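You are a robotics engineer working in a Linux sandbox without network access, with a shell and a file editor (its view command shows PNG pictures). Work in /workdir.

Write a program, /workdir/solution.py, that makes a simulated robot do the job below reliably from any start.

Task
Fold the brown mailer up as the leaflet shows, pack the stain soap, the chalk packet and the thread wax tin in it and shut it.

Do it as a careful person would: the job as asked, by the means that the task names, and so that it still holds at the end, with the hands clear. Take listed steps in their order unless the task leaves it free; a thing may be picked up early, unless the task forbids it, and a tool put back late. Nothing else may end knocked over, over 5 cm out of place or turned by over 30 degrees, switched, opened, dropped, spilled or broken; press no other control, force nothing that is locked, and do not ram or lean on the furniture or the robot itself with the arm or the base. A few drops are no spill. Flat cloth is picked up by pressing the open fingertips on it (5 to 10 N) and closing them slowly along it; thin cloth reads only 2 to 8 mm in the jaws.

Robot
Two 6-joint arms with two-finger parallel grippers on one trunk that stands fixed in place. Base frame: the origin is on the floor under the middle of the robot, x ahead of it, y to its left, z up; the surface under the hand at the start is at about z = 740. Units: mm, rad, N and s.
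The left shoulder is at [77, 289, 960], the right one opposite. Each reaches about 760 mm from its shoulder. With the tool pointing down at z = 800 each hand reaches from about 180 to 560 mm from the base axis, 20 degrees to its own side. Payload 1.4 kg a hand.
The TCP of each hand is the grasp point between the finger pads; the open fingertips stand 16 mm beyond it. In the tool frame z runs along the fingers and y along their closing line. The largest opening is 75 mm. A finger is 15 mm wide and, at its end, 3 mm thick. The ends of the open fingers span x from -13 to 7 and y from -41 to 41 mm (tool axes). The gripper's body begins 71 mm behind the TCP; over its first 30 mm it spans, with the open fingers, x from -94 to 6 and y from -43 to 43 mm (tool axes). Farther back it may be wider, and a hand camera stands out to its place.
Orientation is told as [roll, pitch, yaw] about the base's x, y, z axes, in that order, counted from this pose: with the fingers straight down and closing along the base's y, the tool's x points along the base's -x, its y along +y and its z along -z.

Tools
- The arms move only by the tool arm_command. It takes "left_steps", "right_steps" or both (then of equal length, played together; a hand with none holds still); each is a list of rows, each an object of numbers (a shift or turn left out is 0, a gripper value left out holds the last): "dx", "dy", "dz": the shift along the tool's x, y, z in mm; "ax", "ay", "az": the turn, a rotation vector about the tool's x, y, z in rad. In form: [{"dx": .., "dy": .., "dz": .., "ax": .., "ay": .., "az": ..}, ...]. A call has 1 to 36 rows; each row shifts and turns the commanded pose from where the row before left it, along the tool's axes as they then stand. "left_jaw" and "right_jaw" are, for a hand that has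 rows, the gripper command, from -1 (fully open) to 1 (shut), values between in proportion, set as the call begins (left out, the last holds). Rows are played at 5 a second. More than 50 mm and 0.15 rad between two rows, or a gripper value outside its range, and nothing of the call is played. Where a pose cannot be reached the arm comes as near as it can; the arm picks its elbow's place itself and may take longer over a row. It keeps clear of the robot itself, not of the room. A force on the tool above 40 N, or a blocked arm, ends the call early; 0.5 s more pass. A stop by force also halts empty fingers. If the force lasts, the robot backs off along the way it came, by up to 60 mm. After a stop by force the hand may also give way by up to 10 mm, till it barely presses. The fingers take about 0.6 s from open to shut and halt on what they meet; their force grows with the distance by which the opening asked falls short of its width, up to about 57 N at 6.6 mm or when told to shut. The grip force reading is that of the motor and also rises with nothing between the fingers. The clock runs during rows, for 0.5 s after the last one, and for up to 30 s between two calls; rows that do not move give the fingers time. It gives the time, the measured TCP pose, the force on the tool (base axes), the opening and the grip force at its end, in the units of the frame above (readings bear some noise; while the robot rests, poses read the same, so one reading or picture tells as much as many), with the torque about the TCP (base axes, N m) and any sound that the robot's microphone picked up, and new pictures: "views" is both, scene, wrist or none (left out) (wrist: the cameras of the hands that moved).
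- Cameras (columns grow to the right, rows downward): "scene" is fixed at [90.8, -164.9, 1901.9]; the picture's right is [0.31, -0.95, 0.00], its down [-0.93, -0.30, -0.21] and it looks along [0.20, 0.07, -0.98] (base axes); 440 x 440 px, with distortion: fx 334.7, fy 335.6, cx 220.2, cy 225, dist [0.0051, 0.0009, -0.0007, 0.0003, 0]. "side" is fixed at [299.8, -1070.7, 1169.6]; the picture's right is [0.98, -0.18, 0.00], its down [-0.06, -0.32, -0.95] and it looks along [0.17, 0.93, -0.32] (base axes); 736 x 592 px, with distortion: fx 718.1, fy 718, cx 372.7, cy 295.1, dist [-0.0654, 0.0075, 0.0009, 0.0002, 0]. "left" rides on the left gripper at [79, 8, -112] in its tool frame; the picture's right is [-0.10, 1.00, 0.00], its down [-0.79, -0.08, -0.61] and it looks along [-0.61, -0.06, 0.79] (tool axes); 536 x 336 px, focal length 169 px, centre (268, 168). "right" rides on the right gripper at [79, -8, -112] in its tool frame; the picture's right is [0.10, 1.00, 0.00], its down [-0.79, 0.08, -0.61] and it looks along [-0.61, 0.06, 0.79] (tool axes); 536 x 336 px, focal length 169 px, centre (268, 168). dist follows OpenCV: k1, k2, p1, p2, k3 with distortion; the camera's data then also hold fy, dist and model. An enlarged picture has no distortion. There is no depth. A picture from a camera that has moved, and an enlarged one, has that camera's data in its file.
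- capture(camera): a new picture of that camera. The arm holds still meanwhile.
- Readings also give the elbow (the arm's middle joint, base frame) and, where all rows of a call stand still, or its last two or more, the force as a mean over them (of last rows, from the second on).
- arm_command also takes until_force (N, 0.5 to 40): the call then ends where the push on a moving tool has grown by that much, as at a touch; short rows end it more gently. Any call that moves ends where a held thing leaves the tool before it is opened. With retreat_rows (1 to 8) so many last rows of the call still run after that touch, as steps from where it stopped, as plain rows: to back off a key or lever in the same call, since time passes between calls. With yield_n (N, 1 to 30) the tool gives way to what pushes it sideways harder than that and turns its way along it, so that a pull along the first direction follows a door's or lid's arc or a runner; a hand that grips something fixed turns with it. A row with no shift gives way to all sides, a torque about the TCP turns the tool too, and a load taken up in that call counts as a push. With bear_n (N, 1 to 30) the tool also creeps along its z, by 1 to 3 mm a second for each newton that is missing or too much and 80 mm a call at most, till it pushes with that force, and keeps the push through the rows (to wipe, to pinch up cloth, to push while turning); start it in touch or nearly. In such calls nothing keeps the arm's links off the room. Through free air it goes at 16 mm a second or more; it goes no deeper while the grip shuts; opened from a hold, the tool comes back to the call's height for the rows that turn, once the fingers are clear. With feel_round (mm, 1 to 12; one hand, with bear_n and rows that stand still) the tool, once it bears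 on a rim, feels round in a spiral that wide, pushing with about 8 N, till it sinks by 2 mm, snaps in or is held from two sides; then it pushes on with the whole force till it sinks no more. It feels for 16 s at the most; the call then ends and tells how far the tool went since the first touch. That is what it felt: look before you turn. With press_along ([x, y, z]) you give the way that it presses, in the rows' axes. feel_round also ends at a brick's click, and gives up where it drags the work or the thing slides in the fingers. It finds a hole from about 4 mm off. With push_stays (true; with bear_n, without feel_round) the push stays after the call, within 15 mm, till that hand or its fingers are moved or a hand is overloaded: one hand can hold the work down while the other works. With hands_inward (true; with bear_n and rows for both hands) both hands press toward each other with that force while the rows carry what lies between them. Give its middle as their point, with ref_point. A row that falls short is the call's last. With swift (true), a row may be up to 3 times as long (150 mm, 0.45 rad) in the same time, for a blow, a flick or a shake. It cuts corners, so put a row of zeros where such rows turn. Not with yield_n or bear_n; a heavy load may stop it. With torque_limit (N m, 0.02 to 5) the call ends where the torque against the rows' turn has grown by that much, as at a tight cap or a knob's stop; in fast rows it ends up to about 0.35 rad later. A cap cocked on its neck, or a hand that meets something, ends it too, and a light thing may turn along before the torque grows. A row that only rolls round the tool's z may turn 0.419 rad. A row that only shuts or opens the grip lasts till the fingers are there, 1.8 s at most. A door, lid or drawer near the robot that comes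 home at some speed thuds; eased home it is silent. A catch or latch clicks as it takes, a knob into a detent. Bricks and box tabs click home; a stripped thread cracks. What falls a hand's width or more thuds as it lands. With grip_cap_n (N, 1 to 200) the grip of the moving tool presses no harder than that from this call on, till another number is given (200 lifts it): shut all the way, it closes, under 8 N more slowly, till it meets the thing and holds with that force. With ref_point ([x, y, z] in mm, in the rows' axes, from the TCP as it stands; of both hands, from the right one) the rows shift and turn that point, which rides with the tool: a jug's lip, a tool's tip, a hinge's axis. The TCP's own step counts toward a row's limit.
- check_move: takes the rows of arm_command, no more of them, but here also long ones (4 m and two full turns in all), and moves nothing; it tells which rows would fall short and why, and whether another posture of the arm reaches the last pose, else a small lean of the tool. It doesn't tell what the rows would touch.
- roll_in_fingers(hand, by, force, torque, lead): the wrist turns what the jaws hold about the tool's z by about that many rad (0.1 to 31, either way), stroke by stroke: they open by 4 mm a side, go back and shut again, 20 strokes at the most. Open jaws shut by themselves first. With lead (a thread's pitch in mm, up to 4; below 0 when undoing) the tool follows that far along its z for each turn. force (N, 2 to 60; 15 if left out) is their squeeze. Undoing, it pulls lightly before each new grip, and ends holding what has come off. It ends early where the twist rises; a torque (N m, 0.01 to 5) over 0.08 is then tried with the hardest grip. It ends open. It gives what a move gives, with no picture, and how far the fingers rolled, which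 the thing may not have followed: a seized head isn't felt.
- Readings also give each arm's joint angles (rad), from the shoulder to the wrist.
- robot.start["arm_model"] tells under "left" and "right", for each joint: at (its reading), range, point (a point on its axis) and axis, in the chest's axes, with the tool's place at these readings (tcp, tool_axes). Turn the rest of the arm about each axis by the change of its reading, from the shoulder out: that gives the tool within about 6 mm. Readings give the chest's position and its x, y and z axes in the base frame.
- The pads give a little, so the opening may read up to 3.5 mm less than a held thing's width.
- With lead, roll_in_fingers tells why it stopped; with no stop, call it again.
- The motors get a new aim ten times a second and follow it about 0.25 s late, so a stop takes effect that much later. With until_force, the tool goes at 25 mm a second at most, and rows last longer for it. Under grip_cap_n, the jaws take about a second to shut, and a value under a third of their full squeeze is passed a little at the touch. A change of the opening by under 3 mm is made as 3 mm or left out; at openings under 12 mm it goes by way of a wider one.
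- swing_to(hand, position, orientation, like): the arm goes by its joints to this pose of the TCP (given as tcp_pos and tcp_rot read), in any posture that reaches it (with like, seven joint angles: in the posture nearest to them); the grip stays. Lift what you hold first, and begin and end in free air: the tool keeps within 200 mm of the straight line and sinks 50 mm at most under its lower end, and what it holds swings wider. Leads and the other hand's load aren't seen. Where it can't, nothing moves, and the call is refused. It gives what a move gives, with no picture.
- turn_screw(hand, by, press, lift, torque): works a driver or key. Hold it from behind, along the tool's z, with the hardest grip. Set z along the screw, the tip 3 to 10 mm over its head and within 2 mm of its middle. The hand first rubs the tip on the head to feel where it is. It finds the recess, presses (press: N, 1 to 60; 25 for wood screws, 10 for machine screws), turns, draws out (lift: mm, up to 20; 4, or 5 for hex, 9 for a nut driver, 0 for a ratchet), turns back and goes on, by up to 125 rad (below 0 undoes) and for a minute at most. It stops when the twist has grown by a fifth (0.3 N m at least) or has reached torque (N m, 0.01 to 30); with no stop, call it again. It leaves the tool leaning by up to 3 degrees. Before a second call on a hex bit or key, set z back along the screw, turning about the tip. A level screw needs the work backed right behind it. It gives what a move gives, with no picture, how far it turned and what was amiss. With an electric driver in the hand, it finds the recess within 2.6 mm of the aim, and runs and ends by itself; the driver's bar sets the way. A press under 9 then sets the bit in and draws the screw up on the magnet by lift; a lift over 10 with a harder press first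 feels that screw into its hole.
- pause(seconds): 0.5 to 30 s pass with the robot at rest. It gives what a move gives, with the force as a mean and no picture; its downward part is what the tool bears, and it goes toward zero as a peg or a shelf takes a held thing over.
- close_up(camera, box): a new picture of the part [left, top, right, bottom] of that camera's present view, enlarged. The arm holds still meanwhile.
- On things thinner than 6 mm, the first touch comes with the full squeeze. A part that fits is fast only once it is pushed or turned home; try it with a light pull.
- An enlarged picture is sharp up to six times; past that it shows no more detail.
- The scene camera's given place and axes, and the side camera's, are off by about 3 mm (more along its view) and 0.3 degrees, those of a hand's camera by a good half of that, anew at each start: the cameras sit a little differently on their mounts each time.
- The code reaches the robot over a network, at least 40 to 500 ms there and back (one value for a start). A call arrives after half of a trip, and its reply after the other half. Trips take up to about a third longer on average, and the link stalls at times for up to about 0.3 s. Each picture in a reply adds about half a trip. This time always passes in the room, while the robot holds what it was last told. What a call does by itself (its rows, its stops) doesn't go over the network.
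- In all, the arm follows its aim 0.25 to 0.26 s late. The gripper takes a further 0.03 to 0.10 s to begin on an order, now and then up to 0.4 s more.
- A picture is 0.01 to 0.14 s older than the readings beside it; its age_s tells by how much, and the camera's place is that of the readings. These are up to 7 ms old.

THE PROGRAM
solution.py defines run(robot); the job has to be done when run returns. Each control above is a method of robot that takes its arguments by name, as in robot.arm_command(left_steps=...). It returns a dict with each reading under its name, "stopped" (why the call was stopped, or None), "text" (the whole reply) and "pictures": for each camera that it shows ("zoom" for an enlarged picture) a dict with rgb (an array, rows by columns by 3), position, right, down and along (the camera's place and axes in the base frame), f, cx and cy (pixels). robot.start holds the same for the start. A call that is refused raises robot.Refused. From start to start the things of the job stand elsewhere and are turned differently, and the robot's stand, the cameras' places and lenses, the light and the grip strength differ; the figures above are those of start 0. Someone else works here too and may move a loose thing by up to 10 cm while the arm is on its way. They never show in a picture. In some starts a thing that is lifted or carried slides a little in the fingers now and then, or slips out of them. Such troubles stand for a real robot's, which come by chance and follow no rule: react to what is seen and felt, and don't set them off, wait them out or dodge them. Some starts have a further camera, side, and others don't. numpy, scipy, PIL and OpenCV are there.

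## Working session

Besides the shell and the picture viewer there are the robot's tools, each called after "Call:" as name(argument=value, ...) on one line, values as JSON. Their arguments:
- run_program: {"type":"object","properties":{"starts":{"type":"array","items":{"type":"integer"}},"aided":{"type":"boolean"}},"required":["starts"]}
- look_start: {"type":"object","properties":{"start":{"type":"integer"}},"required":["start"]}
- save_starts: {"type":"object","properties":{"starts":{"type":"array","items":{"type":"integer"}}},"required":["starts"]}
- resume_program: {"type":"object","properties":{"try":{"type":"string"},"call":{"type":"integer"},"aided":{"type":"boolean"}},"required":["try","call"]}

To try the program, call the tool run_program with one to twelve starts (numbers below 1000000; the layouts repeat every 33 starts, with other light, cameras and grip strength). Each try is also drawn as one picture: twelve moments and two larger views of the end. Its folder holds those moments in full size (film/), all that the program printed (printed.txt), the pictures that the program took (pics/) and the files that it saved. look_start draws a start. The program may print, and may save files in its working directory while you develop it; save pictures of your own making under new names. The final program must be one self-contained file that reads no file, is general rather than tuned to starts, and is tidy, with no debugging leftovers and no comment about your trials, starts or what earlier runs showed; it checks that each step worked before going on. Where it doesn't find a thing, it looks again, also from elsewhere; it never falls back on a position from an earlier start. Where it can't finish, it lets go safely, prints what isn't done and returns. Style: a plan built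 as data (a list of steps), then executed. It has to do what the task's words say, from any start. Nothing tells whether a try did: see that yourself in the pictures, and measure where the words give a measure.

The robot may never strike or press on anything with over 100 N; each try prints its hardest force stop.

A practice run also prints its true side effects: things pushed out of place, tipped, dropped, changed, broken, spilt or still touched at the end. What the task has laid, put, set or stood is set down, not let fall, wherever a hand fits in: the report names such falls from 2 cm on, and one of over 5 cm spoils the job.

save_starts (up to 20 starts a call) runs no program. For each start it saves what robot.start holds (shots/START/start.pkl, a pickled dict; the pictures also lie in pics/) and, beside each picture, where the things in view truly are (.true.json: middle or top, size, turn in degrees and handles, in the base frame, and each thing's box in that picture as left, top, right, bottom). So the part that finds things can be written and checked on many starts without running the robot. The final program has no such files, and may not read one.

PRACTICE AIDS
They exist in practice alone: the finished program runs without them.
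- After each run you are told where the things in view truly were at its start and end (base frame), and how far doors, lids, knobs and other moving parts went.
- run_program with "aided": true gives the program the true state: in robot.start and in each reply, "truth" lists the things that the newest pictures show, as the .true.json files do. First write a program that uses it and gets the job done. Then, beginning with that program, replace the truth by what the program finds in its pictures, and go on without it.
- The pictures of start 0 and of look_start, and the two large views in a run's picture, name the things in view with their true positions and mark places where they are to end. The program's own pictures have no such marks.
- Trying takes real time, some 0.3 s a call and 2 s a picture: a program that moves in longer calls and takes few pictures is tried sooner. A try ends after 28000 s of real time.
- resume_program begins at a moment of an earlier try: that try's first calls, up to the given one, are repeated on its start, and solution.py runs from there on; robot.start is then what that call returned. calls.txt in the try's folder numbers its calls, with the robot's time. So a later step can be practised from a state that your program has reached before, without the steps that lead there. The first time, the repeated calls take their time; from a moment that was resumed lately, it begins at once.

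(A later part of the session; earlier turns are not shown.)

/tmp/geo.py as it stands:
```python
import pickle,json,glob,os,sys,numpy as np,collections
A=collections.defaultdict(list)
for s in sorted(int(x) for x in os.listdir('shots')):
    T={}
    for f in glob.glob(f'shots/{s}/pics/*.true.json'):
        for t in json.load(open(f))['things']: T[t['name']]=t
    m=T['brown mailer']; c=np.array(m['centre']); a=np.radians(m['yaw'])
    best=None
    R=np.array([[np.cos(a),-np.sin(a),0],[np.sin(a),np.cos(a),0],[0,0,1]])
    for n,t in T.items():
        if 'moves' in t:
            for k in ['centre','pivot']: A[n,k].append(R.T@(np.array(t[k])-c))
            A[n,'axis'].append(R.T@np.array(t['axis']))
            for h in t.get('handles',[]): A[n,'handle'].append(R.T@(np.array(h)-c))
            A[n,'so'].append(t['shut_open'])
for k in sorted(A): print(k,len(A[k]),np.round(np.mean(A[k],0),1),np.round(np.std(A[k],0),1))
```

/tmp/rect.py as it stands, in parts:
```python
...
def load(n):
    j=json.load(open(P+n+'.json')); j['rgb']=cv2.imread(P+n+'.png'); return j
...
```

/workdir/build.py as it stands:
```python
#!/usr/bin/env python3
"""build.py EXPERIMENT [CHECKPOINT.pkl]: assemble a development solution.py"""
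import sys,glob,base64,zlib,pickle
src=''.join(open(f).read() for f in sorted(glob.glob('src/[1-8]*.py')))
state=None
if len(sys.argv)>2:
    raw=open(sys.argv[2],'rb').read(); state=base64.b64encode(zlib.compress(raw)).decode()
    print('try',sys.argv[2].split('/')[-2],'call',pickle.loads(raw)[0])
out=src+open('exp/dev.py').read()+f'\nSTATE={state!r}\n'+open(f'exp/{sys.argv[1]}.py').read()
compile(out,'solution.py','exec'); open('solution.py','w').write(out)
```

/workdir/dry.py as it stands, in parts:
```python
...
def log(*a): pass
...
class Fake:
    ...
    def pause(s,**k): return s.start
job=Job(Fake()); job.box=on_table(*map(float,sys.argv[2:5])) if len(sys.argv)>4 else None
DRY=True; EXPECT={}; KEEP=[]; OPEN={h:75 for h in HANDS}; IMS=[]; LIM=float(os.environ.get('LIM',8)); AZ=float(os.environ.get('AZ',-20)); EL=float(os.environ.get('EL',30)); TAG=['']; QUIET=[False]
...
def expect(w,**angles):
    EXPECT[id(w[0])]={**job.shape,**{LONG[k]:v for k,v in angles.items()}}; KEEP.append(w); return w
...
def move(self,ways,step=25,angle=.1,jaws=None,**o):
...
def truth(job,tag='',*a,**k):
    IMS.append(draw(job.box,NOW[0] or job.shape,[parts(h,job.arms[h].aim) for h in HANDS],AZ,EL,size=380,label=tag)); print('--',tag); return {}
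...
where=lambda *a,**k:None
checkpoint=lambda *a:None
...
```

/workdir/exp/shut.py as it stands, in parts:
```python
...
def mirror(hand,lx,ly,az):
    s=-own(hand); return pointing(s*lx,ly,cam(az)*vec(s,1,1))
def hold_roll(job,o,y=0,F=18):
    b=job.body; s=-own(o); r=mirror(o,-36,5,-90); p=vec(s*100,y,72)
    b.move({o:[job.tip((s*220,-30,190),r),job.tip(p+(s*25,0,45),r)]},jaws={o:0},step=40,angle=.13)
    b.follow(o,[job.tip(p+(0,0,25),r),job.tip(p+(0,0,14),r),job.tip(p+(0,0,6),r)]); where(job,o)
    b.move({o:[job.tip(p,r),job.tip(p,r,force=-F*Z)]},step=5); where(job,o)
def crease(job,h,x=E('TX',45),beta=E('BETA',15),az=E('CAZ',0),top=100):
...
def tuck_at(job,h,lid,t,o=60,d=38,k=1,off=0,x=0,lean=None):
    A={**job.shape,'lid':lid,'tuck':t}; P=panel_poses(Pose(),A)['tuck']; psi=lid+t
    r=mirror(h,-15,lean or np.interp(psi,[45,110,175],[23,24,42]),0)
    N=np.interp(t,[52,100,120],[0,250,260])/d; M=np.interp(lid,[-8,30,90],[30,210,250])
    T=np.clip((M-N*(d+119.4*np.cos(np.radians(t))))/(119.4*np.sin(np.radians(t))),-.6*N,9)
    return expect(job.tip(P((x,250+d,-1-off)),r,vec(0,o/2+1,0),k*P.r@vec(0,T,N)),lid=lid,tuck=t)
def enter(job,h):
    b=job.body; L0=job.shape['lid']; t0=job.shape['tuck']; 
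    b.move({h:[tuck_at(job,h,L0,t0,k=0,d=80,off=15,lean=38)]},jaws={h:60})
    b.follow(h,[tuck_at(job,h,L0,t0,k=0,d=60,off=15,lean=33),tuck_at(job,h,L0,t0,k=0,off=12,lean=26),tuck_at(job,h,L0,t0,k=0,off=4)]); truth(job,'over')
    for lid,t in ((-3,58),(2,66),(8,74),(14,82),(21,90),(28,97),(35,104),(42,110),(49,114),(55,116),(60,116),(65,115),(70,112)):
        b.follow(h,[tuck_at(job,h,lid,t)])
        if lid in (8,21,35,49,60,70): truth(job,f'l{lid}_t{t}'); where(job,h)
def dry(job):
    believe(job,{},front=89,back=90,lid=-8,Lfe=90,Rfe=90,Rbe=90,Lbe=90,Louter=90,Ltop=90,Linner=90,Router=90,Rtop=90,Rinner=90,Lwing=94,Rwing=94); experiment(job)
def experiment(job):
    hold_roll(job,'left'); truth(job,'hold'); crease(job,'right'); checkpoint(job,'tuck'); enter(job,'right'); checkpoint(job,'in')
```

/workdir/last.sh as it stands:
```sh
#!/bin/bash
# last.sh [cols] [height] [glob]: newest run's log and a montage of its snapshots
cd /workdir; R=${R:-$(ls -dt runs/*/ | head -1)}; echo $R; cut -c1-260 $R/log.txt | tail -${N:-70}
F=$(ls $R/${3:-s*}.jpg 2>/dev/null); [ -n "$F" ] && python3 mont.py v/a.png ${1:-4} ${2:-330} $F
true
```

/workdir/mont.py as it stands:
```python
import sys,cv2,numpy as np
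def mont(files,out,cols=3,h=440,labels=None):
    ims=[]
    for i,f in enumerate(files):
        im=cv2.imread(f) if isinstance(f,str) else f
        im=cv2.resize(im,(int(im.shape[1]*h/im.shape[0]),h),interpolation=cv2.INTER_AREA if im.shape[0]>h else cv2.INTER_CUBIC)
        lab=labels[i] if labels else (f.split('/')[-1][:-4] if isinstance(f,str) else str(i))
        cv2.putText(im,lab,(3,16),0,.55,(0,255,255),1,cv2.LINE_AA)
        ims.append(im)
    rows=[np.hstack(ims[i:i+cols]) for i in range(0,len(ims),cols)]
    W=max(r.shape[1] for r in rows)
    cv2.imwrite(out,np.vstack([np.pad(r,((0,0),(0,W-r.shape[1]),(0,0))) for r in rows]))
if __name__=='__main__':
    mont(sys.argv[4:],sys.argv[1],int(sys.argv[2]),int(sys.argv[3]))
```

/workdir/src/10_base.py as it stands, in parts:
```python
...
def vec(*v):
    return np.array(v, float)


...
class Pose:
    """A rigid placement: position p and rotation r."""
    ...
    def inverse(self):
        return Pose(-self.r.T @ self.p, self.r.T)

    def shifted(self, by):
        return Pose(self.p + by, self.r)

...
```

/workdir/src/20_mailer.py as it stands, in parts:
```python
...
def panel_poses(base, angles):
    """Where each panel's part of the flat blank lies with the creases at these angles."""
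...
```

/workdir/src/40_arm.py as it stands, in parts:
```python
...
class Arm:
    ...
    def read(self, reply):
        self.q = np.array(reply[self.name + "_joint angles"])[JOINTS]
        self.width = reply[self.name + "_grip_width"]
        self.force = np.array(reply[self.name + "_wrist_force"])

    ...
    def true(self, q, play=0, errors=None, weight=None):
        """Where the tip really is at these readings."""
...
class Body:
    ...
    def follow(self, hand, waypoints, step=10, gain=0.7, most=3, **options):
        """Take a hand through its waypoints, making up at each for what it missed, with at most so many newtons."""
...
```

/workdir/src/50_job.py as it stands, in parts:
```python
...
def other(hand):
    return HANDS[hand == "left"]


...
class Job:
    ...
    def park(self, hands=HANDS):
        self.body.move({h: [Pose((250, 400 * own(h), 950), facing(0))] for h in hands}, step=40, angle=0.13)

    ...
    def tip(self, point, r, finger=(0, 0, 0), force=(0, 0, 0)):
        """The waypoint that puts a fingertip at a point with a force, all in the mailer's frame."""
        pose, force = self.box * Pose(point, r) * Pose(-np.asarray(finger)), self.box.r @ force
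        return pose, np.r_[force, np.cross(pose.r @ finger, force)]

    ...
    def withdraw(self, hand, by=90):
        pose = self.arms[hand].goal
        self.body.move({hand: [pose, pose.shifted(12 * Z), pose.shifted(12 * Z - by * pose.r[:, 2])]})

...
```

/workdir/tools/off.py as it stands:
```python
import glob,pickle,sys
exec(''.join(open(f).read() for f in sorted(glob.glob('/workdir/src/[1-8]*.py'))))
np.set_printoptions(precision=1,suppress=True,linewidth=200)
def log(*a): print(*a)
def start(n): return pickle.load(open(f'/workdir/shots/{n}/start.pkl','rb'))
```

```bash
cd /workdir; ./last.sh 6 290
```

```text
runs/056_start14/
     l tip [-100.3   -0.1   77.6] miss [-0.3 -0.1 -0.4] read [ 0.7  0.3 -2.4] felt [ 0.2 -0.1 -0.5] w 0.0
     l tip [-96.1   0.1  75.2] miss [3.9 0.1 3.2] read [  0.9   0.5 -21.3] felt [ -0.4  -0.2 -18.8] w 0.0
    misses (-1 -1 3) (-1 -1 1) (-0 -0 -0)
[491] hold: front=90 back=89 Louter=90 Ltop=90 Linner=90 Rtop=89 Rinner=90 lid=-4 Lwing=95 Rwing=94 tuck=-1 | ? Lfe,Rfe,Lbe,Rbe,Router | ([417.0, 20.0, 741.0], -88.0, 0)
    misses (1 -5 1) (-0 -2 6) (-1 -1 -4)
[497] round: front=90 back=89 Lbe=90 Louter=90 Ltop=90 Linner=89 Rtop=89 Rinner=90 lid=-4 Lwing=95 Rwing=94 tuck=-1 | ? Lfe,Rfe,Rbe,Router | ([417.0, 20.0, 741.0], -88.0, 0)
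[500] pinch: front=90 back=89 Lbe=90 Louter=90 Ltop=90 Linner=89 Rtop=89 Rinner=90 lid=-1 Lwing=95 Rwing=94 tuck=19 | ? Lfe,Rfe,Rbe,Router | ([417.0, 20.0, 742.0], -88.0, 0)
     r tip [ 45.9  64.  202.2] miss [  0.9  -6.1 -14.3] read [ 3.9 -5.4 -1.3] felt [ 0.7 -0.1  3.3] w 2.2
[503] bent: front=90 back=89 Lbe=90 Louter=90 Ltop=90 Linner=89 Rtop=89 Rinner=90 lid=-8 Lwing=95 Rwing=94 tuck=90 | ? Lfe,Rfe,Rbe,Router | ([417.0, 20.0, 741.0], -88.0, 0)
     r tip [ 47.1  70.8 191. ] miss [ 2.1 -0.3  2.9] read [ 0.6  1.3 -2.8] felt [-0.3  1.1  1.2] w 2.0
[508] set: front=90 back=90 Lbe=90 Louter=90 Ltop=90 Linner=89 Rtop=89 Rinner=90 lid=-1 Lwing=95 Rwing=94 tuck=40 | ? Lfe,Rfe,Rbe,Router | ([417.0, 20.0, 741.0], -88.0, 0)
checkpoint tuck at call 508
    misses (-3 -1 2) (-1 -1 0) (-2 0 2)
[514] over: front=90 back=90 Lbe=90 Louter=90 Ltop=90 Linner=89 Rtop=89 Rinner=90 lid=-1 Lwing=95 Rwing=94 tuck=40 | ? Lfe,Rfe,Rbe,Router | ([417.0, 20.0, 741.0], -88.0, 0)
    misses (3 -2 -1) (5 -1 -2) (5 1 -1)
[519] l8_t74: front=90 back=90 Lbe=90 Louter=90 Ltop=90 Linner=89 Rtop=89 Rinner=90 lid=14 Lwing=95 Rwing=94 tuck=64 | ? Lfe,Rfe,Rbe,Router | ([417.0, 20.0, 741.0], -88.0, 0)
     r tip [  4.7  36.9 207.4] miss [ 4.7  1.3 -1.5] read [ 4.1 -5.3 -6. ] felt [-0.7  0.5 -1.7] w 59.9
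    misses (5 -0 -2) (4 0 -0)
[523] l21_t90: front=90 back=90 Lbe=90 Louter=90 Ltop=90 Linner=89 Rtop=89 Rinner=90 lid=27 Lwing=95 Rwing=94 tuck=83 | ? Lfe,Rfe,Rbe,Router | ([417.0, 20.0, 741.0], -88.0, 0)
     r tip [  4.4  10.8 183. ] miss [ 4.4  0.5 -0.4] read [ 2.9 -2.6 -5.6] felt [-1.4  2.4 -3.7] w 59.9
    misses (6 -4 -2) (4 -5 -3)
[527] l35_t104: front=90 back=90 Louter=90 Ltop=90 Linner=89 Rtop=89 Rinner=90 lid=43 Lwing=95 Rwing=94 tuck=98 | ? Lfe,Rfe,Lbe,Rbe,Router | ([417.0, 20.0, 741.0], -88.0, 0)
     r tip [  4.1 -13.  154.5] miss [ 4.1 -5.3 -3.1] read [ 2.2  1.  -5.2] felt [-2.   4.9 -3.3] w 60.1
    misses (3 -1 -1) (5 12 10)
[531] l49_t114: front=90 back=90 Lbe=90 Louter=90 Ltop=90 Linner=89 Rtop=89 Rinner=90 lid=34 Lwing=95 Rwing=94 tuck=122 | ? Lfe,Rfe,Rbe,Router | ([418.0, 20.0, 741.0], -88.0, 0)
     r tip [  4.9  -5.6 142.3] miss [ 4.9 12.5  9.8] read [-0.4  2.1 -4.4] felt [-1.6  2.7 -1.2] w 59.9
    misses (1 9 5) (-0 9 8)
[535] l60_t116: front=90 back=90 Louter=90 Ltop=90 Linner=89 Rtop=89 Rinner=90 lid=40 Lwing=95 Rwing=94 tuck=115 | ? Lfe,Rfe,Lbe,Rbe,Router | ([418.0, 20.0, 741.0], -88.0, 0)
     r tip [ -0.  -15.2 121.5] miss [-0.   9.   8.4] read [-1.8 -0.  -4.8] felt [-1.1  0.9 -0.6] w 60.5
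    misses (-1 11 13) (-0 12 15)
[539] l70_t112: front=90 back=90 Louter=90 Ltop=90 Linner=89 Rtop=89 Rinner=90 lid=46 Lwing=95 Rwing=94 tuck=112 | ? Lfe,Rfe,Lbe,Rbe,Router | ([418.0, 20.0, 741.0], -88.0, 0)
     r tip [ -0.5 -17.1 109.2] miss [-0.5 11.8 15.3] read [-1.2  1.6 -6.8] felt [-1.5  1.6 -3.6] w 60.7
checkpoint in at call 539
```

View /workdir/v/a.png

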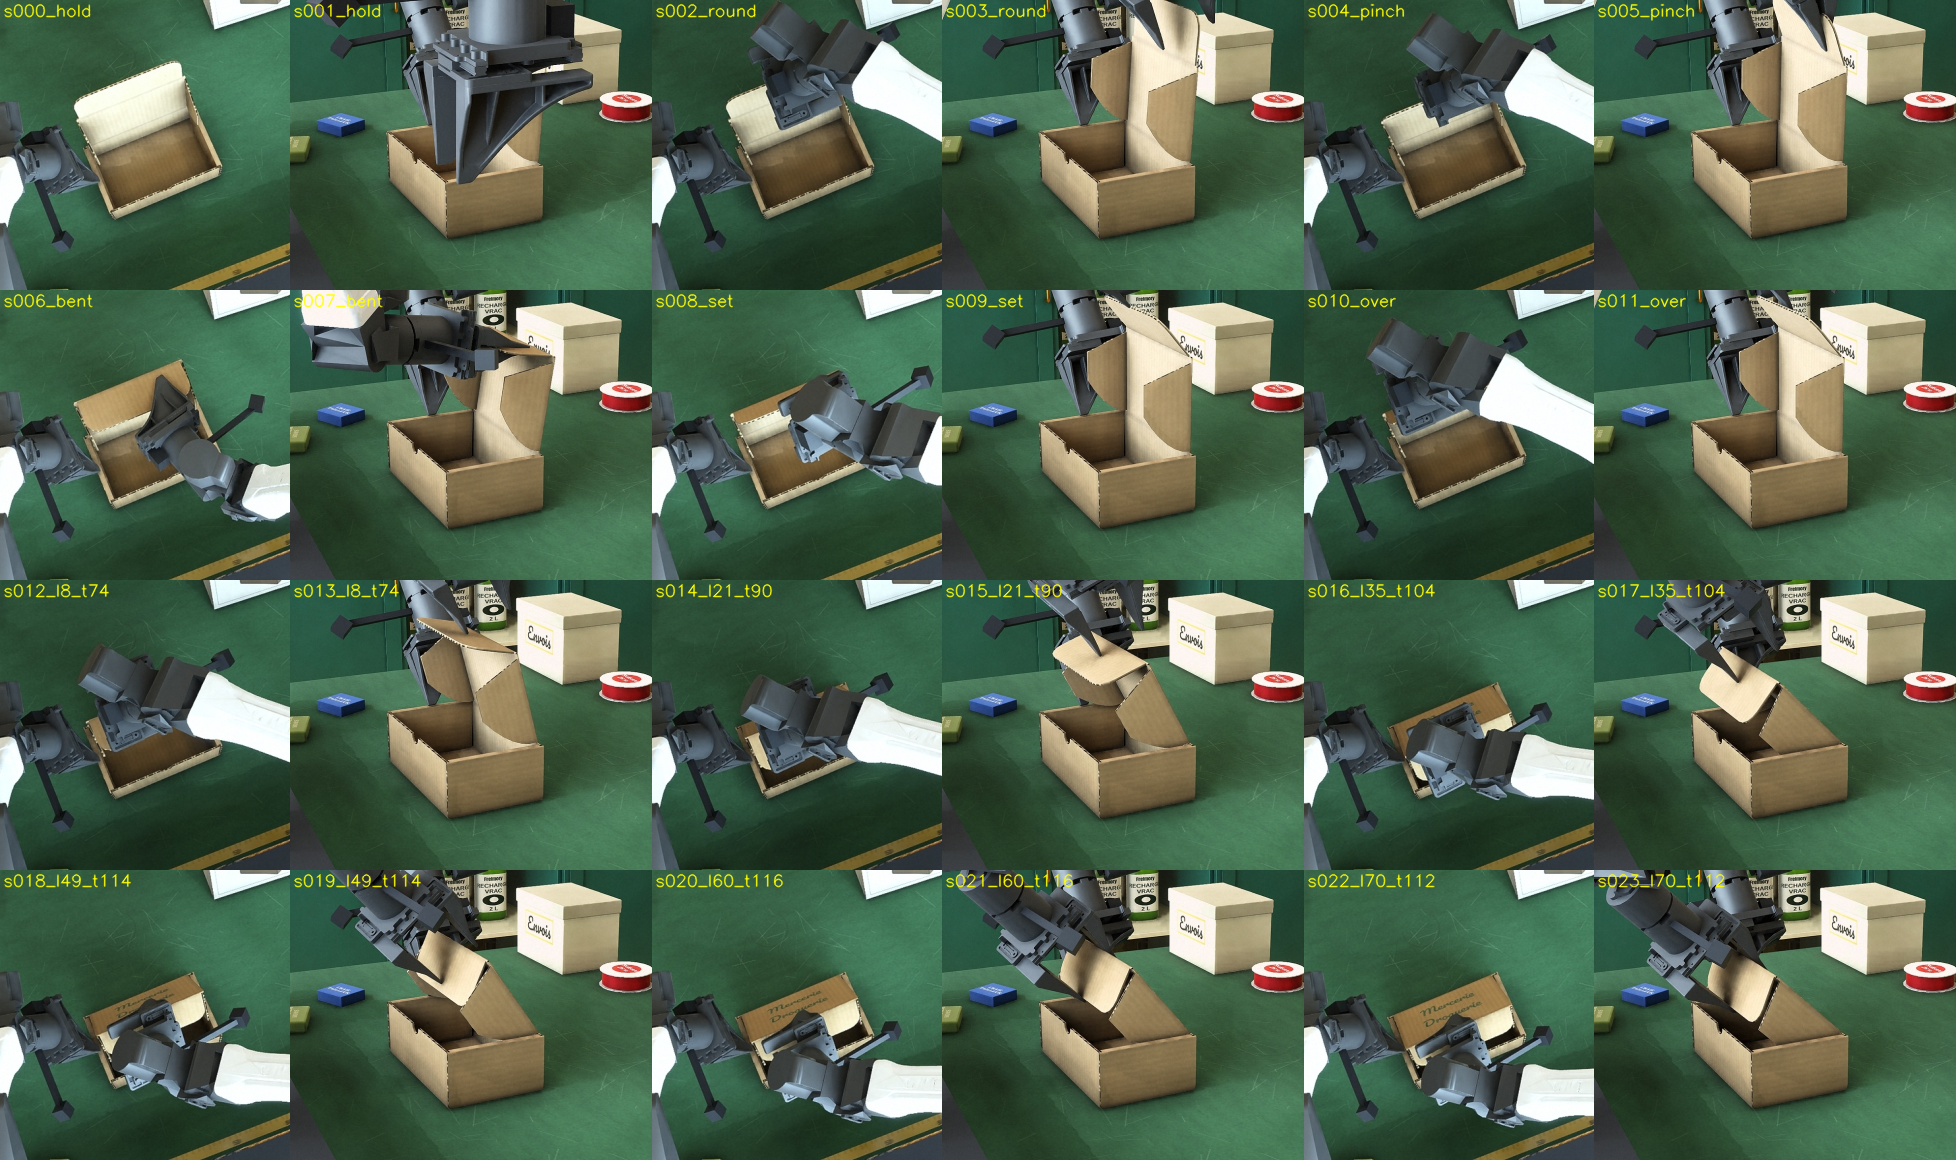

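```bash
cd /workdir; python3 - <<'EOF'
s=open('exp/shut.py').read()
a=s.index("    for lid,t in ((-3,58)"); b=s.index("def dry(job)")
s=s[:a]+"""    for lid,t in ((2,50),(5,62),(9,74),(14,84),(20,92),(26,99)):
        b.follow(h,[tuck_at(job,h,lid,t,d=40)])
    truth(job,'single'); where(job,h)
    for lid,t in ((26,99),(33,104),(40,109),(47,113),(54,116),(59,116),(64,115),(68,113)):
        w,o=cage(job,h,lid,t); b.follow(h,[w],jaws={h:o})
        if lid in (26,40,54,59,64,68): truth(job,f'l{lid}_t{t}'); where(job,h); log('   o',o)
    checkpoint(job,'in'); press(job,h)
def cage(job,h,lid,t,d=38):
    P=panel_poses(Pose(),{**job.shape,'lid':lid,'tuck':t}); r=mirror(h,-12,np.interp(lid,[26,47,68],[12,22,34]),0)
    a=P['tuck']((0,250+d,0)); n=P['lid'].r[:,2]; o=(P['lid']((0,200,0))-a)@n/(-r[:,1]@n); c=a-o*r[:,1]
    u=P['lid'].inverse()(c)[1]-130.6; N=200/d; L=(200-N*(d+119.4*np.cos(np.radians(t))))/u
    return expect(job.tip(a,r,vec(0,o/2,0),N*P['tuck'].r[:,2]+L*n),lid=lid,tuck=t),o
def press(job,h):
    b=job.body
    def top(lid,o,lean,F):
        P=panel_poses(Pose(),{**job.shape,'lid':lid})['lid']
        return expect(job.tip(P((0,250-33,0)),mirror(h,-12,lean,0),vec(0,-o/2,0),F*P.r[:,2]),lid=lid,tuck=np.interp(lid,[68,90],[104,90]))
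    b.move({h:[top(69,44,30,3.5)]}); b.move({h:[top(70,54,22,3.5)]},jaws={h:54}); b.move({h:[top(71,66,20,4)]},jaws={h:66}); truth(job,'open'); where(job,h)
    b.follow(h,[top(lid,66,20,4.5) for lid in (76,81,86,90)]); truth(job,'down'); where(job,h)
    b.move({h:[top(90,66,20,12)]},rest=3); truth(job,'press'); where(job,h); checkpoint(job,'press')
    p=top(90,66,20,0)[0]; b.move({h:[p,p.shifted(40*Z),p.shifted(90*Z)]}); truth(job,'free')
    job.withdraw(other(h)); job.park(); truth(job,'end'); b.robot.pause(seconds=30); truth(job,'later')
"""+s[b:]
s=s[:s.index("def experiment")]+"""def experiment(job):
    if DRY: hold_roll(job,'left'); crease(job,'right')
    enter(job,'right')
"""
open('exp/shut.py','w').write(s)
EOF
AZ=80 EL=5 ./dry.py shut 413 20 -88 | grep -v '^--' | sed 's/l:f[^ ]*//g' | tail -n +10; ./build.py shut runs/056_start14/ck_tuck.pkl
```

```text
          r arms 78 body 141 J 42 |    
          r arms 79 body 141 J 23 |     r:f+/tuck=3
          r arms 81 body 141 J 27 |     r:f+/tuck=0
          r arms 80 body 141 J 32 |     r:f+/tuck=0
          r arms 82 body 141 J 36 |     r:f+/tuck=0
          r arms 86 body 141 J 40 |     r:f+/tuck=0
          r arms 79 body 141 J 45 |     r:f+/tuck=0
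          r arms 74 body 141 J 55 |     r:f+/tuck=0
          r arms 71 body 141 J 34 |     r:f+/tuck=0 r:f-/lid=0 r:f-/tuck=4
          r arms 66 body 141 J 42 |      r:f+/tuck=0 r:f-/lid=0 r:f-/tuck=7
          r arms 62 body 141 J 50 |      r:f+/tuck=0 r:f-/lid=0
          r arms 57 body 141 J 56 |      r:f+/tuck=0 r:f-/lid=0
          r arms 53 body 141 J 64 |      r:f+/tuck=0 r:f-/lid=0
          r arms 51 body 141 J 69 |      r:f+/tuck=0 r:f-/lid=0
          r arms 50 body 140 J 68 |       r:f+/tuck=0 r:f-/lid=0
          r arms 50 body 128 J 66 |       r:f+/tuck=0 r:f-/lid=0
          r arms 65 body 125 J 67 |       r:f+/tuck=1 r:f-/lid=0
          r arms 58 body 135 J 60 |       r:f-/lid=0
          r arms 59 body 133 J 58 |       r:f-/lid=0
          r arms 62 body 130 J 59 |       r:f-/lid=0  
          r arms 72 body 115 J 61 |         r:f-/lid=0
          r arms 47 body 139 J 49 |         r:f-/lid=0
          l arms 65 body 148 J 40 |          
          lr arms 147 body 114 J 16 | 
try 056_start14 call 508
```

Call:
resume_program(try="056_start14", call=508, aided=true)

```text
start 14: the program ran to its end; ended at 979 s after 58 calls; force stops 0; side effects: none; picture: runs/057_start14/film.png
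truly, at the start (base frame, mm): brown mailer middle [464.0, -52.0, 741.0], turned 4.0 degrees; stain soap middle [251.0, 278.0, 749.0], turned -108.0 degrees; brown mailer inside top [464.0, -48.0, 743.0], turned 4.0 degrees; chalk packet middle [346.0, 364.0, 748.0], turned -63.0 degrees; thread wax tin middle [315.0, -324.0, 748.0], turned 17.0 degrees; brown mailer left lid wing middle [334.0, 131.0, 741.0], turned to 0.0 degrees (shut 90.0, open 0.0); brown mailer left front ear middle [343.0, -154.0, 741.0], turned to -0.0 degrees (shut 90.0, open 0.0); brown mailer left back ear middle [331.0, 35.0, 741.0], turned to 0.0 degrees (shut 90.0, open 0.0); brown mailer left wall top middle [288.0, -63.0, 741.0], turned to 0.0 degrees (shut 90.0, open 0.0); brown mailer left outer wall middle [326.0, -60.0, 741.0], turned to 0.0 degrees (shut 90.0, open 0.0); brown mailer left inner wall middle [251.0, -65.0, 741.0], turned to 0.0 degrees (shut 90.0, open 0.0); brown mailer lid middle [452.0, 138.0, 741.0], turned to -0.0 degrees (shut 90.0, open 0.0); brown mailer tuck flap middle [446.0, 229.0, 741.0], turned to -0.0 degrees (shut 90.0, open 0.0); brown mailer back wall middle [458.0, 44.0, 741.0], turned to -0.0 degrees (shut 90.0, open 0.0); brown mailer front wall middle [470.0, -147.0, 741.0], turned to 0.0 degrees (shut 90.0, open 0.0); brown mailer right lid wing middle [570.0, 146.0, 741.0], turned to 0.0 degrees (shut 90.0, open 0.0)
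truly, at the end (base frame, mm): brown mailer middle [418.0, 19.0, 741.0], turned -88.0 degrees; stain soap middle [251.0, 278.0, 749.0], turned -108.0 degrees; brown mailer inside top [422.0, 19.0, 743.0], turned -88.0 degrees; chalk packet middle [346.0, 364.0, 748.0], turned -63.0 degrees; thread wax tin middle [315.0, -324.0, 748.0], turned 17.0 degrees; brown mailer left wall top middle [413.0, 119.0, 811.0], turned to 90.2 degrees (shut 90.0, open 0.0); brown mailer left outer wall middle [413.0, 122.0, 776.0], turned to 89.6 degrees (shut 90.0, open 0.0); brown mailer left inner wall middle [413.0, 115.0, 777.0], turned to 89.2 degrees (shut 90.0, open 0.0); brown mailer left lid wing middle [415.0, 109.0, 782.0], turned to 94.6 degrees (shut 90.0, open 0.0); brown mailer right wall top middle [422.0, -81.0, 811.0], turned to 88.5 degrees (shut 90.0, open 0.0); brown mailer right front ear middle [388.0, -83.0, 775.0], turned to 89.5 degrees (shut 90.0, open 0.0); brown mailer right outer wall middle [422.0, -84.0, 776.0], turned to 89.6 degrees (shut 90.0, open 0.0); brown mailer right inner wall middle [422.0, -77.0, 777.0], turned to 90.9 degrees (shut 90.0, open 0.0); brown mailer right lid wing middle [422.0, -71.0, 782.0], turned to 93.6 degrees (shut 90.0, open 0.0); brown mailer front wall middle [356.0, 16.0, 776.0], turned to 89.3 degrees (shut 90.0, open 0.0); brown mailer tuck flap middle [359.0, 16.0, 775.0], turned to 88.5 degrees (shut 90.0, open 0.0)
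truly, parts that move: brown mailer left lid wing turns from 90 (shut) to 0 (open) degrees: 0 at the start, 0 to 94.7 on the way, 94.6 at the end; brown mailer left front ear turns from 90 (shut) to 0 (open) degrees: -0 at the start, -0 to -0 on the way, -0 at the end; brown mailer left back ear turns from 90 (shut) to 0 (open) degrees: 0 at the start, 0 to 90 on the way, 90 at the end; brown mailer left wall top turns from 90 (shut) to 0 (open) degrees: 0 at the start, 0 to 90.2 on the way, 90.2 at the end; brown mailer left outer wall turns from 90 (shut) to 0 (open) degrees: 0 at the start, 0 to 90.4 on the way, 89.6 at the end; brown mailer left inner wall turns from 90 (shut) to 0 (open) degrees: 0 at the start, 0 to 89.5 on the way, 89.2 at the end; brown mailer lid turns from 90 (shut) to 0 (open) degrees: -0 at the start, -8.3 to 91.1 on the way, 91.1 at the end; brown mailer tuck flap turns from 90 (shut) to 0 (open) degrees: -0 at the start, -1.1 to 118 on the way, 88.5 at the end
```

```bash
cd /workdir; ./last.sh 6 290 | sed 's/front=90 back=90//; s/Louter=90 Ltop=90 Linner=89 Rtop=89 Rinner=90//'
```

```text
runs/057_start14/
    misses (-3 -1 2) (-1 0 0) (-1 -1 2)
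[514] over:  Lbe=90  lid=-1 Lwing=95 Rwing=94 tuck=40 | ? Lfe,Rfe,Rbe,Router | ([417.0, 20.0, 741.0], -88.0, 0)
    misses (7 -0 0) (5 -2 -1) (4 -1 -3) (5 -0 -3) (5 1 -2) (5 1 -1)
[522] single:  Lbe=90  lid=28 Lwing=95 Rwing=94 tuck=100 | ? Lfe,Rfe,Rbe,Router | ([417.0, 20.0, 741.0], -88.0, 0)
     r tip [  5.3   3.  170.1] miss [ 5.3  1.  -1.4] read [ 2.5 -2.  -3.9] felt [-1.5  2.2 -2. ] w 59.9
    misses (2 14 4)
[525] l26_t99:  Lbe=90  lid=26 Lwing=95 Rwing=94 tuck=107 | ? Lfe,Rfe,Rbe,Router | ([417.0, 20.0, 741.0], -88.0, 0)
     r tip [  2.4  10.8 165.5] miss [ 2.4 14.1  4.1] read [-5.1  5.8 -1.9] felt [-1.3  0.2 -4.3] w 40.0
   o 40.5
    misses (3 -5 -3) (2 -7 -3)
[529] l40_t109: front=90 back=91 Louter=90 Ltop=90 Linner=89 Rtop=89 Rinner=91 lid=43 Lwing=95 Rwing=94 tuck=104 | ? Lfe,Rfe,Lbe,Rbe,Router | ([417.0, 20.0, 741.0], -88.0, 0)
     r tip [  2.4 -23.7 134. ] miss [ 2.4 -6.6 -2.7] read [ 4.1 -3.  -3.4] felt [-1.4  2.7 -2.2] w 40.1
   o 40.7
    misses (3 -6 -2) (3 -6 -3)
[533] l54_t116: front=90 back=91 Rfe=90 Louter=90 Ltop=90 Linner=89 Rtop=89 Rinner=91 lid=57 Lwing=95 Rwing=94 tuck=112 | ? Lfe,Lbe,Rbe,Router | ([417.0, 20.0, 741.0], -88.0, 0)
     r tip [  2.9 -30.7 109.1] miss [ 2.9 -5.9 -3.3] read [ 2.9 -0.6 -2.3] felt [-1.5  3.6 -0.7] w 40.1
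   o 41.2
    misses (2 -1 -0)
[536] l59_t116:  Rfe=90 Louter=90 Ltop=90 Linner=89 Rtop=89 Rinner=91 lid=61 Lwing=95 Rwing=94 tuck=115 | ? Lfe,Lbe,Rbe,Router | ([418.0, 20.0, 741.0], -88.0, 0)
     r tip [  2.4 -28.1 104. ] miss [ 2.4 -0.7 -0.3] read [ 3.   0.5 -1.3] felt [-1.6  3.8 -1.3] w 43.4
   o 42.0
    misses (4 2 -1)
[539] l64_t115:  Rfe=90 Louter=90 Ltop=90 Linner=89 Rtop=89 Rinner=91 lid=64 Lwing=95 Rwing=94 tuck=116 | ? Lfe,Lbe,Rbe,Router | ([418.0, 20.0, 741.0], -88.0, 0)
     r tip [  3.9 -27.9  95.4] miss [ 3.9  1.8 -0.8] read [ 3.1 -0.1 -0.8] felt [-1.3  2.5  1.2] w 43.4
   o 43.3
    misses (1 2 6)
[542] l68_t113:  Rfe=90 Louter=90 Ltop=90 Linner=89 Rtop=89 Rinner=91 lid=64 Lwing=95 Rwing=94 tuck=118 | ? Lfe,Lbe,Rbe,Router | ([418.0, 20.0, 741.0], -87.0, 0)
     r tip [  1.1 -29.5  95.3] miss [1.1 2.2 5.7] read [-0.2  2.8 -3.9] felt [-1.8  3.5 -0. ] w 43.4
   o 44.8
checkpoint in at call 542
[547] open: front=90 back=91 Rfe=90 Louter=90 Ltop=90 Linner=89 Rtop=89 Rinner=91 lid=70 Lwing=95 Rwing=94 tuck=104 | ? Lfe,Lbe,Rbe,Router | ([418.0, 20.0, 741.0], -88.0, 0)
     r tip [ -4.8 -46.8  88.4] miss [-4.8  4.  -0.3] read [-3.8  1.6 -1.4] felt [-0.4 -1.9 -3.9] w 65.9
    misses (-5 -0 -5) (-4 -2 -2) (-4 -1 2) (-3 -2 -1)
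[553] down: front=89 Rfe=90 Louter=90 Ltop=90 Linner=89 Router=90 Rtop=89 Rinner=91 lid=90 Lwing=95 Rwing=94 tuck=89 | ? back,Lfe,Lbe,Rbe | ([418.0, 20.0, 741.0], -88.0, 0)
     r tip [ -2.6 -57.9  59.6] miss [-2.6 -1.9 -1. ] read [ 0.9 -0.7 -4.3] felt [ 1.1 -0.7 -1.3] w 65.7
[556] press: front=89 Rfe=90 Louter=90 Ltop=90 Linner=89 Router=90 Rtop=88 Rinner=91 lid=91 Lwing=95 Rwing=94 tuck=88 | ? back,Lfe,Lbe,Rbe | ([418.0, 20.0, 741.0], -88.0, 0)
     r tip [ -1.6 -57.2  58.5] miss [-1.6 -1.2 -2.1] read [  0.9  -1.5 -12.9] felt [  1.3  -1.1 -10.2] w 66.1
checkpoint press at call 556
[559] free: front=89 back=91 Rfe=90 Louter=90 Ltop=90 Linner=89 Rtop=88 Rinner=91 lid=91 Lwing=95 Rwing=94 tuck=88 | ? Lfe,Lbe,Rbe,Router | ([418.0, 20.0, 741.0], -88.0, 0)
[563] end: front=89 Rfe=90 Louter=90 Ltop=90 Linner=89 Router=90 Rtop=88 Rinner=91 lid=91 Lwing=95 Rwing=94 tuck=88 | ? back,Lfe,Lbe,Rbe | ([418.0, 19.0, 741.0], -88.0, 0)
[566] later: front=89 Rfe=90 Louter=90 Ltop=90 Linner=89 Router=90 Rtop=88 Rinner=91 lid=91 Lwing=95 Rwing=94 tuck=88 | ? back,Lfe,Lbe,Rbe | ([418.0, 19.0, 741.0], -88.0, 0)
```

View /workdir/v/a.png

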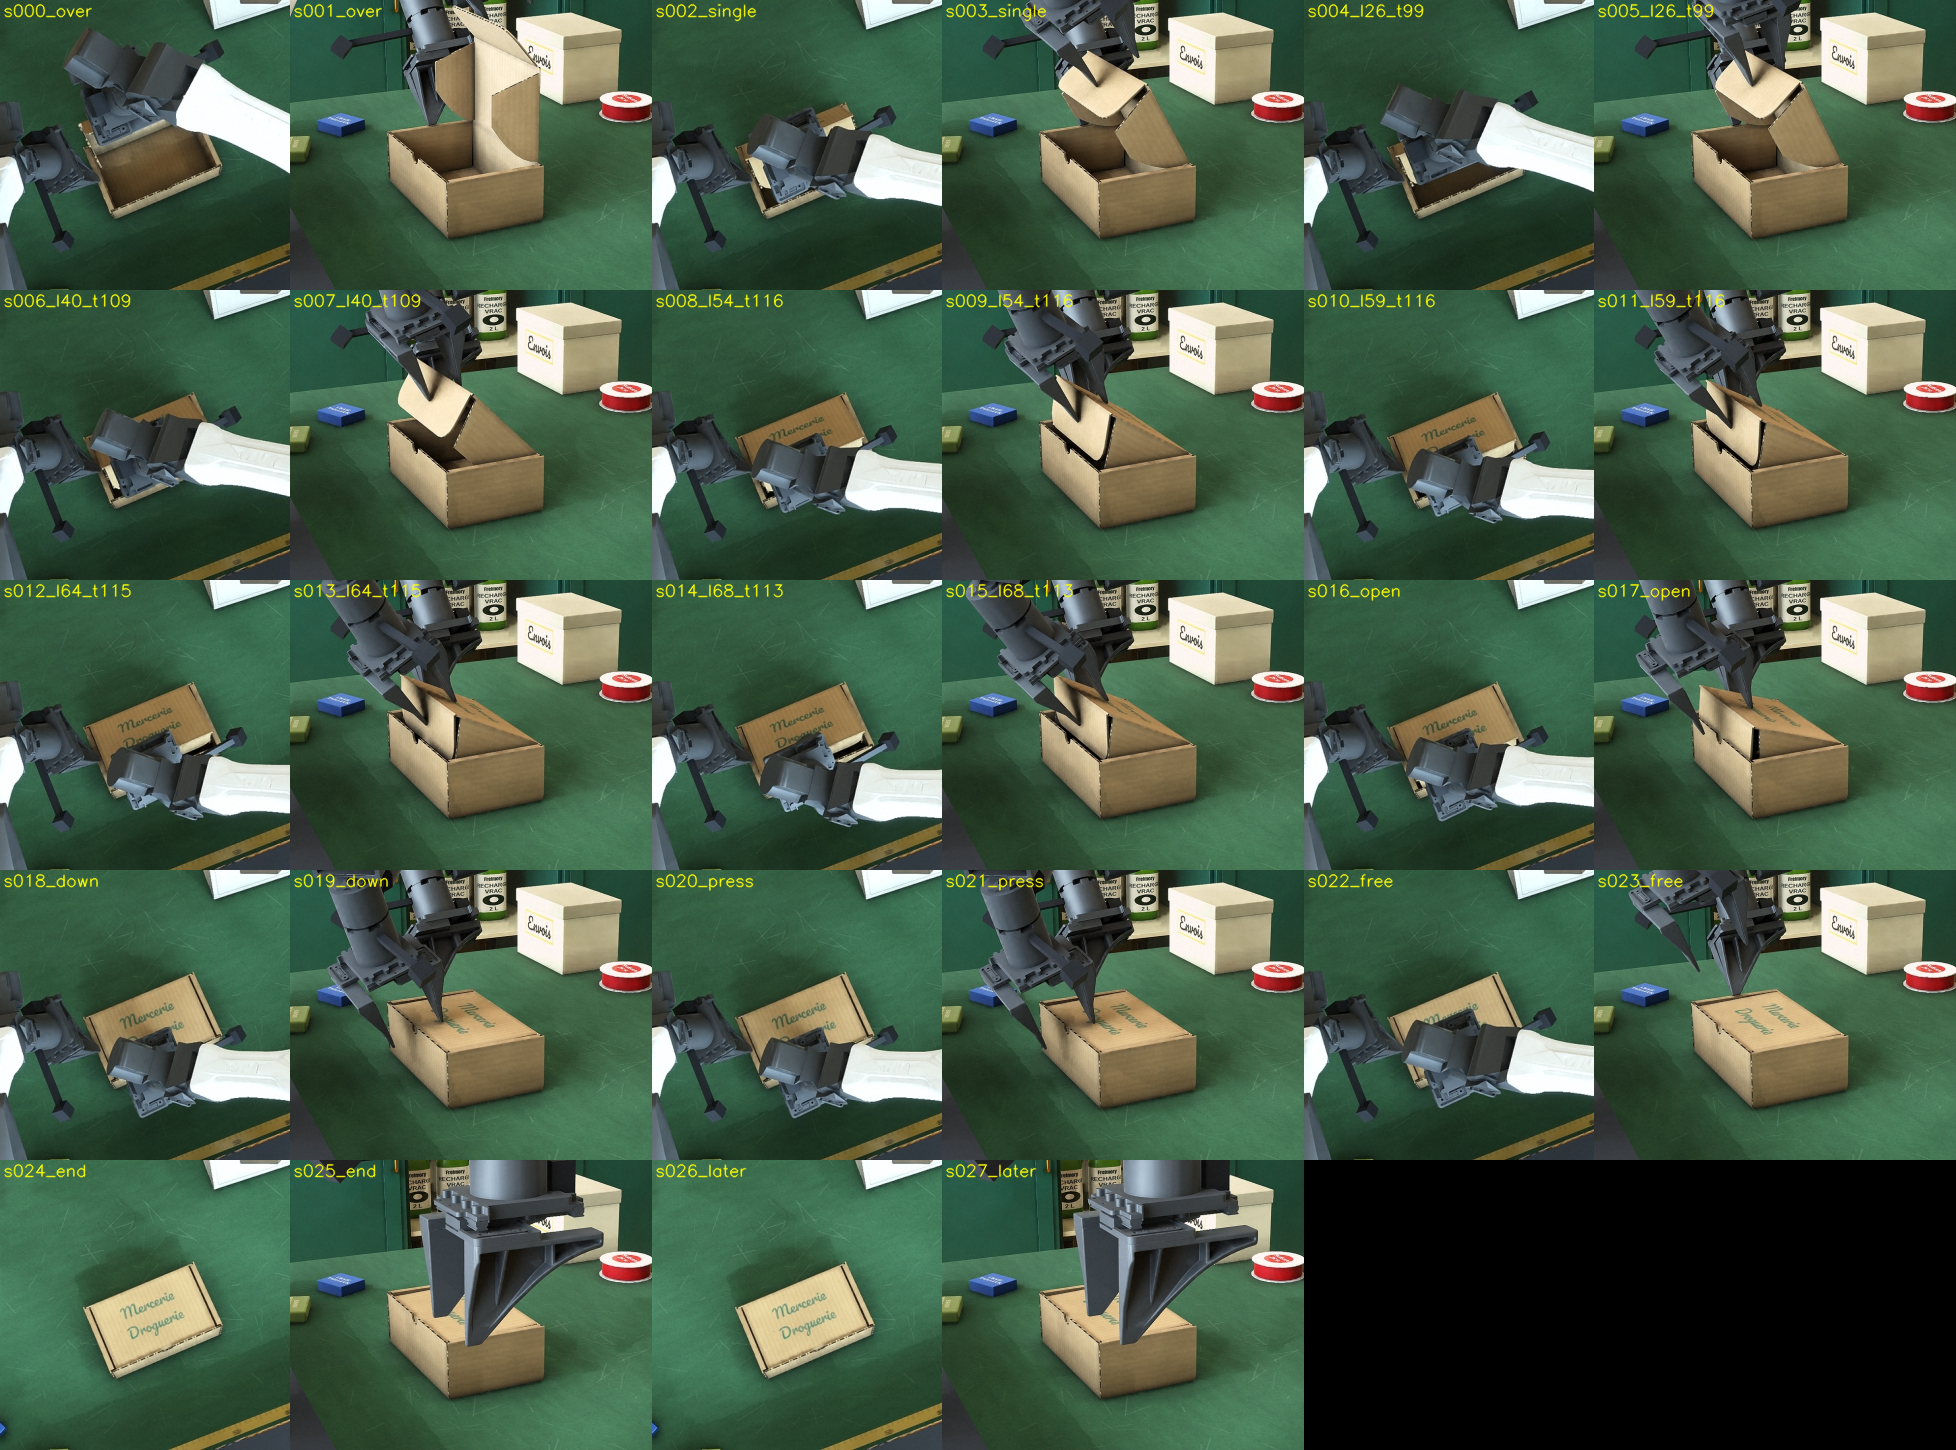

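```bash
cd /workdir; ls -l --time-style=full-iso runs/057_start14/ | awk '{print $7,$9}' | sed -n '2,6p;30,40p'; ls -l --time-style=full-iso exp/shut.py solution.py | awk '{print $7,$9}'; cat tools/maps.py | head -30; cat tools/o5.py; ls shots/3 shots/3/pics; python3 -c "
import json;d=json.load(open('shots/3/pics/'+[f for f in __import__('os').listdir('shots/3/pics') if 'scene' in f and 'true' in f][0]));d=d if isinstance(d,list) else d[list(d)[0]]
for t in d:
    if 'mailer ' not in t['name']: print(t)"
```

```text
00:00:00.000000000 calls.txt
19:45:11.563522478 ck_in.pkl
19:45:24.828515056 ck_press.pkl
19:46:00.551723038 film
00:00:00.000000000 film.png
19:45:24.817390618 s020_press.jpg
19:45:24.822548122 s021_press.jpg
19:45:28.245196010 s022_free.jpg
19:45:28.247763151 s023_free.jpg
19:45:33.061800135 s024_end.jpg
19:45:33.064259256 s025_end.jpg
19:45:43.880709913 s026_later.jpg
19:45:43.882967865 s027_later.jpg
19:44:20.934267715 solution.py
19:43:58.393993533 exp/shut.py
19:44:03.257803322 solution.py
exec(open('/workdir/tools/off.py').read())
ims=[]
for n in range(20):
    v=View(start(n)['pictures']['scene']); m=TableMap(v,TABLE,5.0,(60,-760),(1100,760))
    c=is_cloth(m.rgb)&m.seen
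    rows=c.sum(1); xs=m.points[:,0,0]; on=np.where(rows>25)[0]
    cols=c.sum(0); ys=m.points[0,:,1]; oy=np.where(cols>25)[0]
    print(n,'cloth x',xs[on[0]],xs[on[-1]],'y',ys[oy[0]],ys[oy[-1]])
    im=np.clip(m.rgb,0,255).astype(np.uint8)[::-1,::-1,::-1].copy()
    for x in range(200,1100,200): r=int((1100-x)/5); im[r,::4]=255
    for y in range(-600,700,200): cc=int((760-y)/5); im[::4,cc]=255
    cv2.putText(im,str(n),(3,18),0,.6,(0,255,255),2); ims.append(im)
cv2.imwrite('/workdir/v/a.png',np.vstack([np.hstack(ims[i:i+5]) for i in range(0,20,5)]))
exec(open('/workdir/tools/fit.py').read())
import itertools
box=on_table(400,0,-90); F=np.zeros(6)
T=ang(front=89,back=90,Lfe=90,Rfe=90,Lbe=90,Rbe=90,Louter=90,Ltop=90,Linner=90,Router=90,Rtop=90,Rinner=90)
def tool(yaw,lean,tilt): return turn(Z,yaw)@turn(X,tilt)@turn(Y,-lean)@DOWN
for lid in (-6,-18):
  A={**T,'lid':lid}
  for name,x,w,yaws in (('soap',0,46,(90,)),('chalk',-55,50,(90,0,180)),('tin',-55,52,(0,20,40,60,90,120))):
    R=[]
    for yaw,lean,tilt,y in itertools.product(yaws,(-10,0,10,20,28,36),(-15,-8,0,8,15),(-20,-10,0,10,20)):
        r=tool(yaw,lean,tilt); pose=box*Pose((x,y,9),r); q=ik('left',pose,F)
        if q is None: continue
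        a=ARMS['left']; J=np.degrees(np.minimum(q-a.low,a.high-q).min())
        if J<12: continue
        C=clearances(parts_of('left',q,F,w+7),box,A,20); C={k:v for k,v in C.items() if k[1] not in('floor','table')}
        k=min(C,key=C.get) if C else None; R.append((C.get(k,20),yaw,lean,tilt,y,J,k))
    R.sort(key=lambda t:-t[0]+abs(t[3])*.15)
    print(lid,name)
    for t in R[:5]: print('   gap %.0f yaw %d lean %d tilt %d y %d J %.0f'%t[:6],t[6])
shots/3:
pics
start.pkl

shots/3/pics:
000_left.json
000_left.png
000_left.true.json
000_right.json
000_right.png
000_right.true.json
000_scene.json
000_scene.png
000_scene.true.json
000_side.json
000_side.png
000_side.true.jsonTraceback (most recent call last):
  File "<string>", line 3, in <module>
    for t in d:
             ^
TypeError: 'float' object is not iterable
```

```bash
cd /workdir; python3 - <<'EOF'
import json
d=json.load(open('shots/3/pics/000_scene.true.json')); print(d.keys())
k=[k for k in d if isinstance(d[k],list) and d[k] and isinstance(d[k][0],dict)][0]
for t in d[k]:
    if 'mailer ' not in t['name']: print(t)
for n in range(20):
    T={}
    for c in ('scene','side','left','right'):
        try:
            for t in json.load(open(f'shots/{n}/pics/000_{c}.true.json'))[k]: T[t['name']]=t
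        except FileNotFoundError: pass
    print(n,[(m.split()[-1],*map(int,T[m]['centre'][:2]),int(T[m]['yaw'])) for m in ('stain soap','chalk packet','thread wax tin') if m in T],[m for m in T if 'mailer' not in m and m not in ('stain soap','chalk packet','thread wax tin')])
EOF
python3 tools/maps.py | cut -c1-60 | paste - - 
```

```text
dict_keys(['time_s', 'things'])
{'name': 'brown mailer', 'centre': [394.0, -89.0, 741.0], 'size': [206.0, 123.0, 3.0], 'yaw': -73.0, 'tilt': 0, 'foot_top_z': [740.0, 743.0], 'box': [200, 156, 284, 228]}
{'name': 'stain soap', 'centre': [460.0, 206.0, 749.0], 'size': [72.0, 46.0, 18.0], 'yaw': 148.0, 'tilt': 0, 'foot_top_z': [740.0, 758.0], 'box': [337, 167, 357, 195]}
{'name': 'chalk packet', 'centre': [447.0, 302.0, 748.0], 'size': [56.0, 50.0, 17.0], 'yaw': -146.0, 'tilt': 0, 'foot_top_z': [740.0, 757.0], 'box': [362, 155, 390, 180]}
{'name': 'thread wax tin', 'centre': [330.0, -350.0, 748.0], 'size': [52.0, 52.0, 17.0], 'yaw': 95.0, 'tilt': 0, 'foot_top_z': [740.0, 757.0], 'box': [137, 187, 157, 206]}
0 [('soap', 239, 310, 39), ('packet', 567, 89, -180), ('tin', 414, -346, 39)] []
1 [('soap', 240, 327, -109), ('packet', 497, 311, 46), ('tin', 214, -458, 87)] []
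2 [('soap', 437, 227, 172), ('packet', 579, 302, 102), ('tin', 587, -401, -72)] []
3 [('soap', 460, 206, 148), ('packet', 447, 302, -146), ('tin', 330, -350, 95)] []
4 [('soap', 427, 324, 34), ('packet', 478, 156, -163), ('tin', 558, -440, 34)] []
5 [('soap', 247, 310, 161), ('packet', 417, 389, -141), ('tin', 329, -319, -90)] []
6 [('soap', 403, 330, 48), ('packet', 502, 390, 120), ('tin', 458, -347, -39)] []
7 [('soap', 474, 332, 1), ('packet', 742, 310, 130), ('tin', 441, -304, -101)] []
8 [('soap', 312, 346, 93), ('packet', 407, 336, 89), ('tin', 413, -359, 96)] []
9 [('soap', 492, 253, 1), ('packet', 386, 314, -15), ('tin', 598, -419, 142)] []
10 [('soap', 274, 190, -127), ('packet', 461, 257, -2), ('tin', 445, -458, -133)] []
11 [('soap', 674, 365, -121), ('packet', 663, 255, 104), ('tin', 617, -275, -91)] []
12 [('soap', 429, 141, 67), ('packet', 594, 304, -32), ('tin', 523, -338, -7)] []
13 [('soap', 492, 430, -114), ('packet', 411, 336, 73), ('tin', 502, -341, -134)] []
14 [('soap', 251, 278, -108), ('packet', 346, 364, -63), ('tin', 315, -324, 17)] []
15 [('soap', 411, 228, -74), ('packet', 438, 368, 98), ('tin', 419, -490, 159)] []
16 [('soap', 265, 259, 139), ('packet', 455, 340, -10), ('tin', 433, -374, -42)] []
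17 [('soap', 641, 537, -88), ('packet', 556, 517, 42), ('tin', 687, -256, 53)] []
18 [('soap', 490, 276, 51), ('packet', 321, 420, -106), ('tin', 267, -390, -175)] []
19 [('soap', 568, 381, 24), ('packet', 430, 423, 159), ('tin', 271, -393, 34)] []
0 cloth x 200.0 860.0 y -640.0 545.0	1 cloth x 135.0 810.0 y -640.0 540.0
2 cloth x 250.0 905.0 y -685.0 490.0	3 cloth x 180.0 860.0 y -695.0 485.0
4 cloth x 175.0 865.0 y -695.0 490.0	5 cloth x 125.0 805.0 y -640.0 540.0
6 cloth x 300.0 960.0 y -595.0 550.0	7 cloth x 285.0 960.0 y -645.0 525.0
8 cloth x 180.0 860.0 y -680.0 495.0	9 cloth x 220.0 900.0 y -635.0 540.0
10 cloth x 185.0 860.0 y -740.0 435.0	11 cloth x 280.0 965.0 y -595.0 585.0
12 cloth x 200.0 860.0 y -695.0 495.0	13 cloth x 290.0 965.0 y -635.0 545.0
14 cloth x 205.0 860.0 y -640.0 540.0	15 cloth x 220.0 910.0 y -690.0 500.0
16 cloth x 170.0 855.0 y -645.0 540.0	17 cloth x 325.0 1005.0 y -535.0 645.0
18 cloth x 205.0 870.0 y -590.0 600.0	19 cloth x 180.0 865.0 y -595.0 590.0
```

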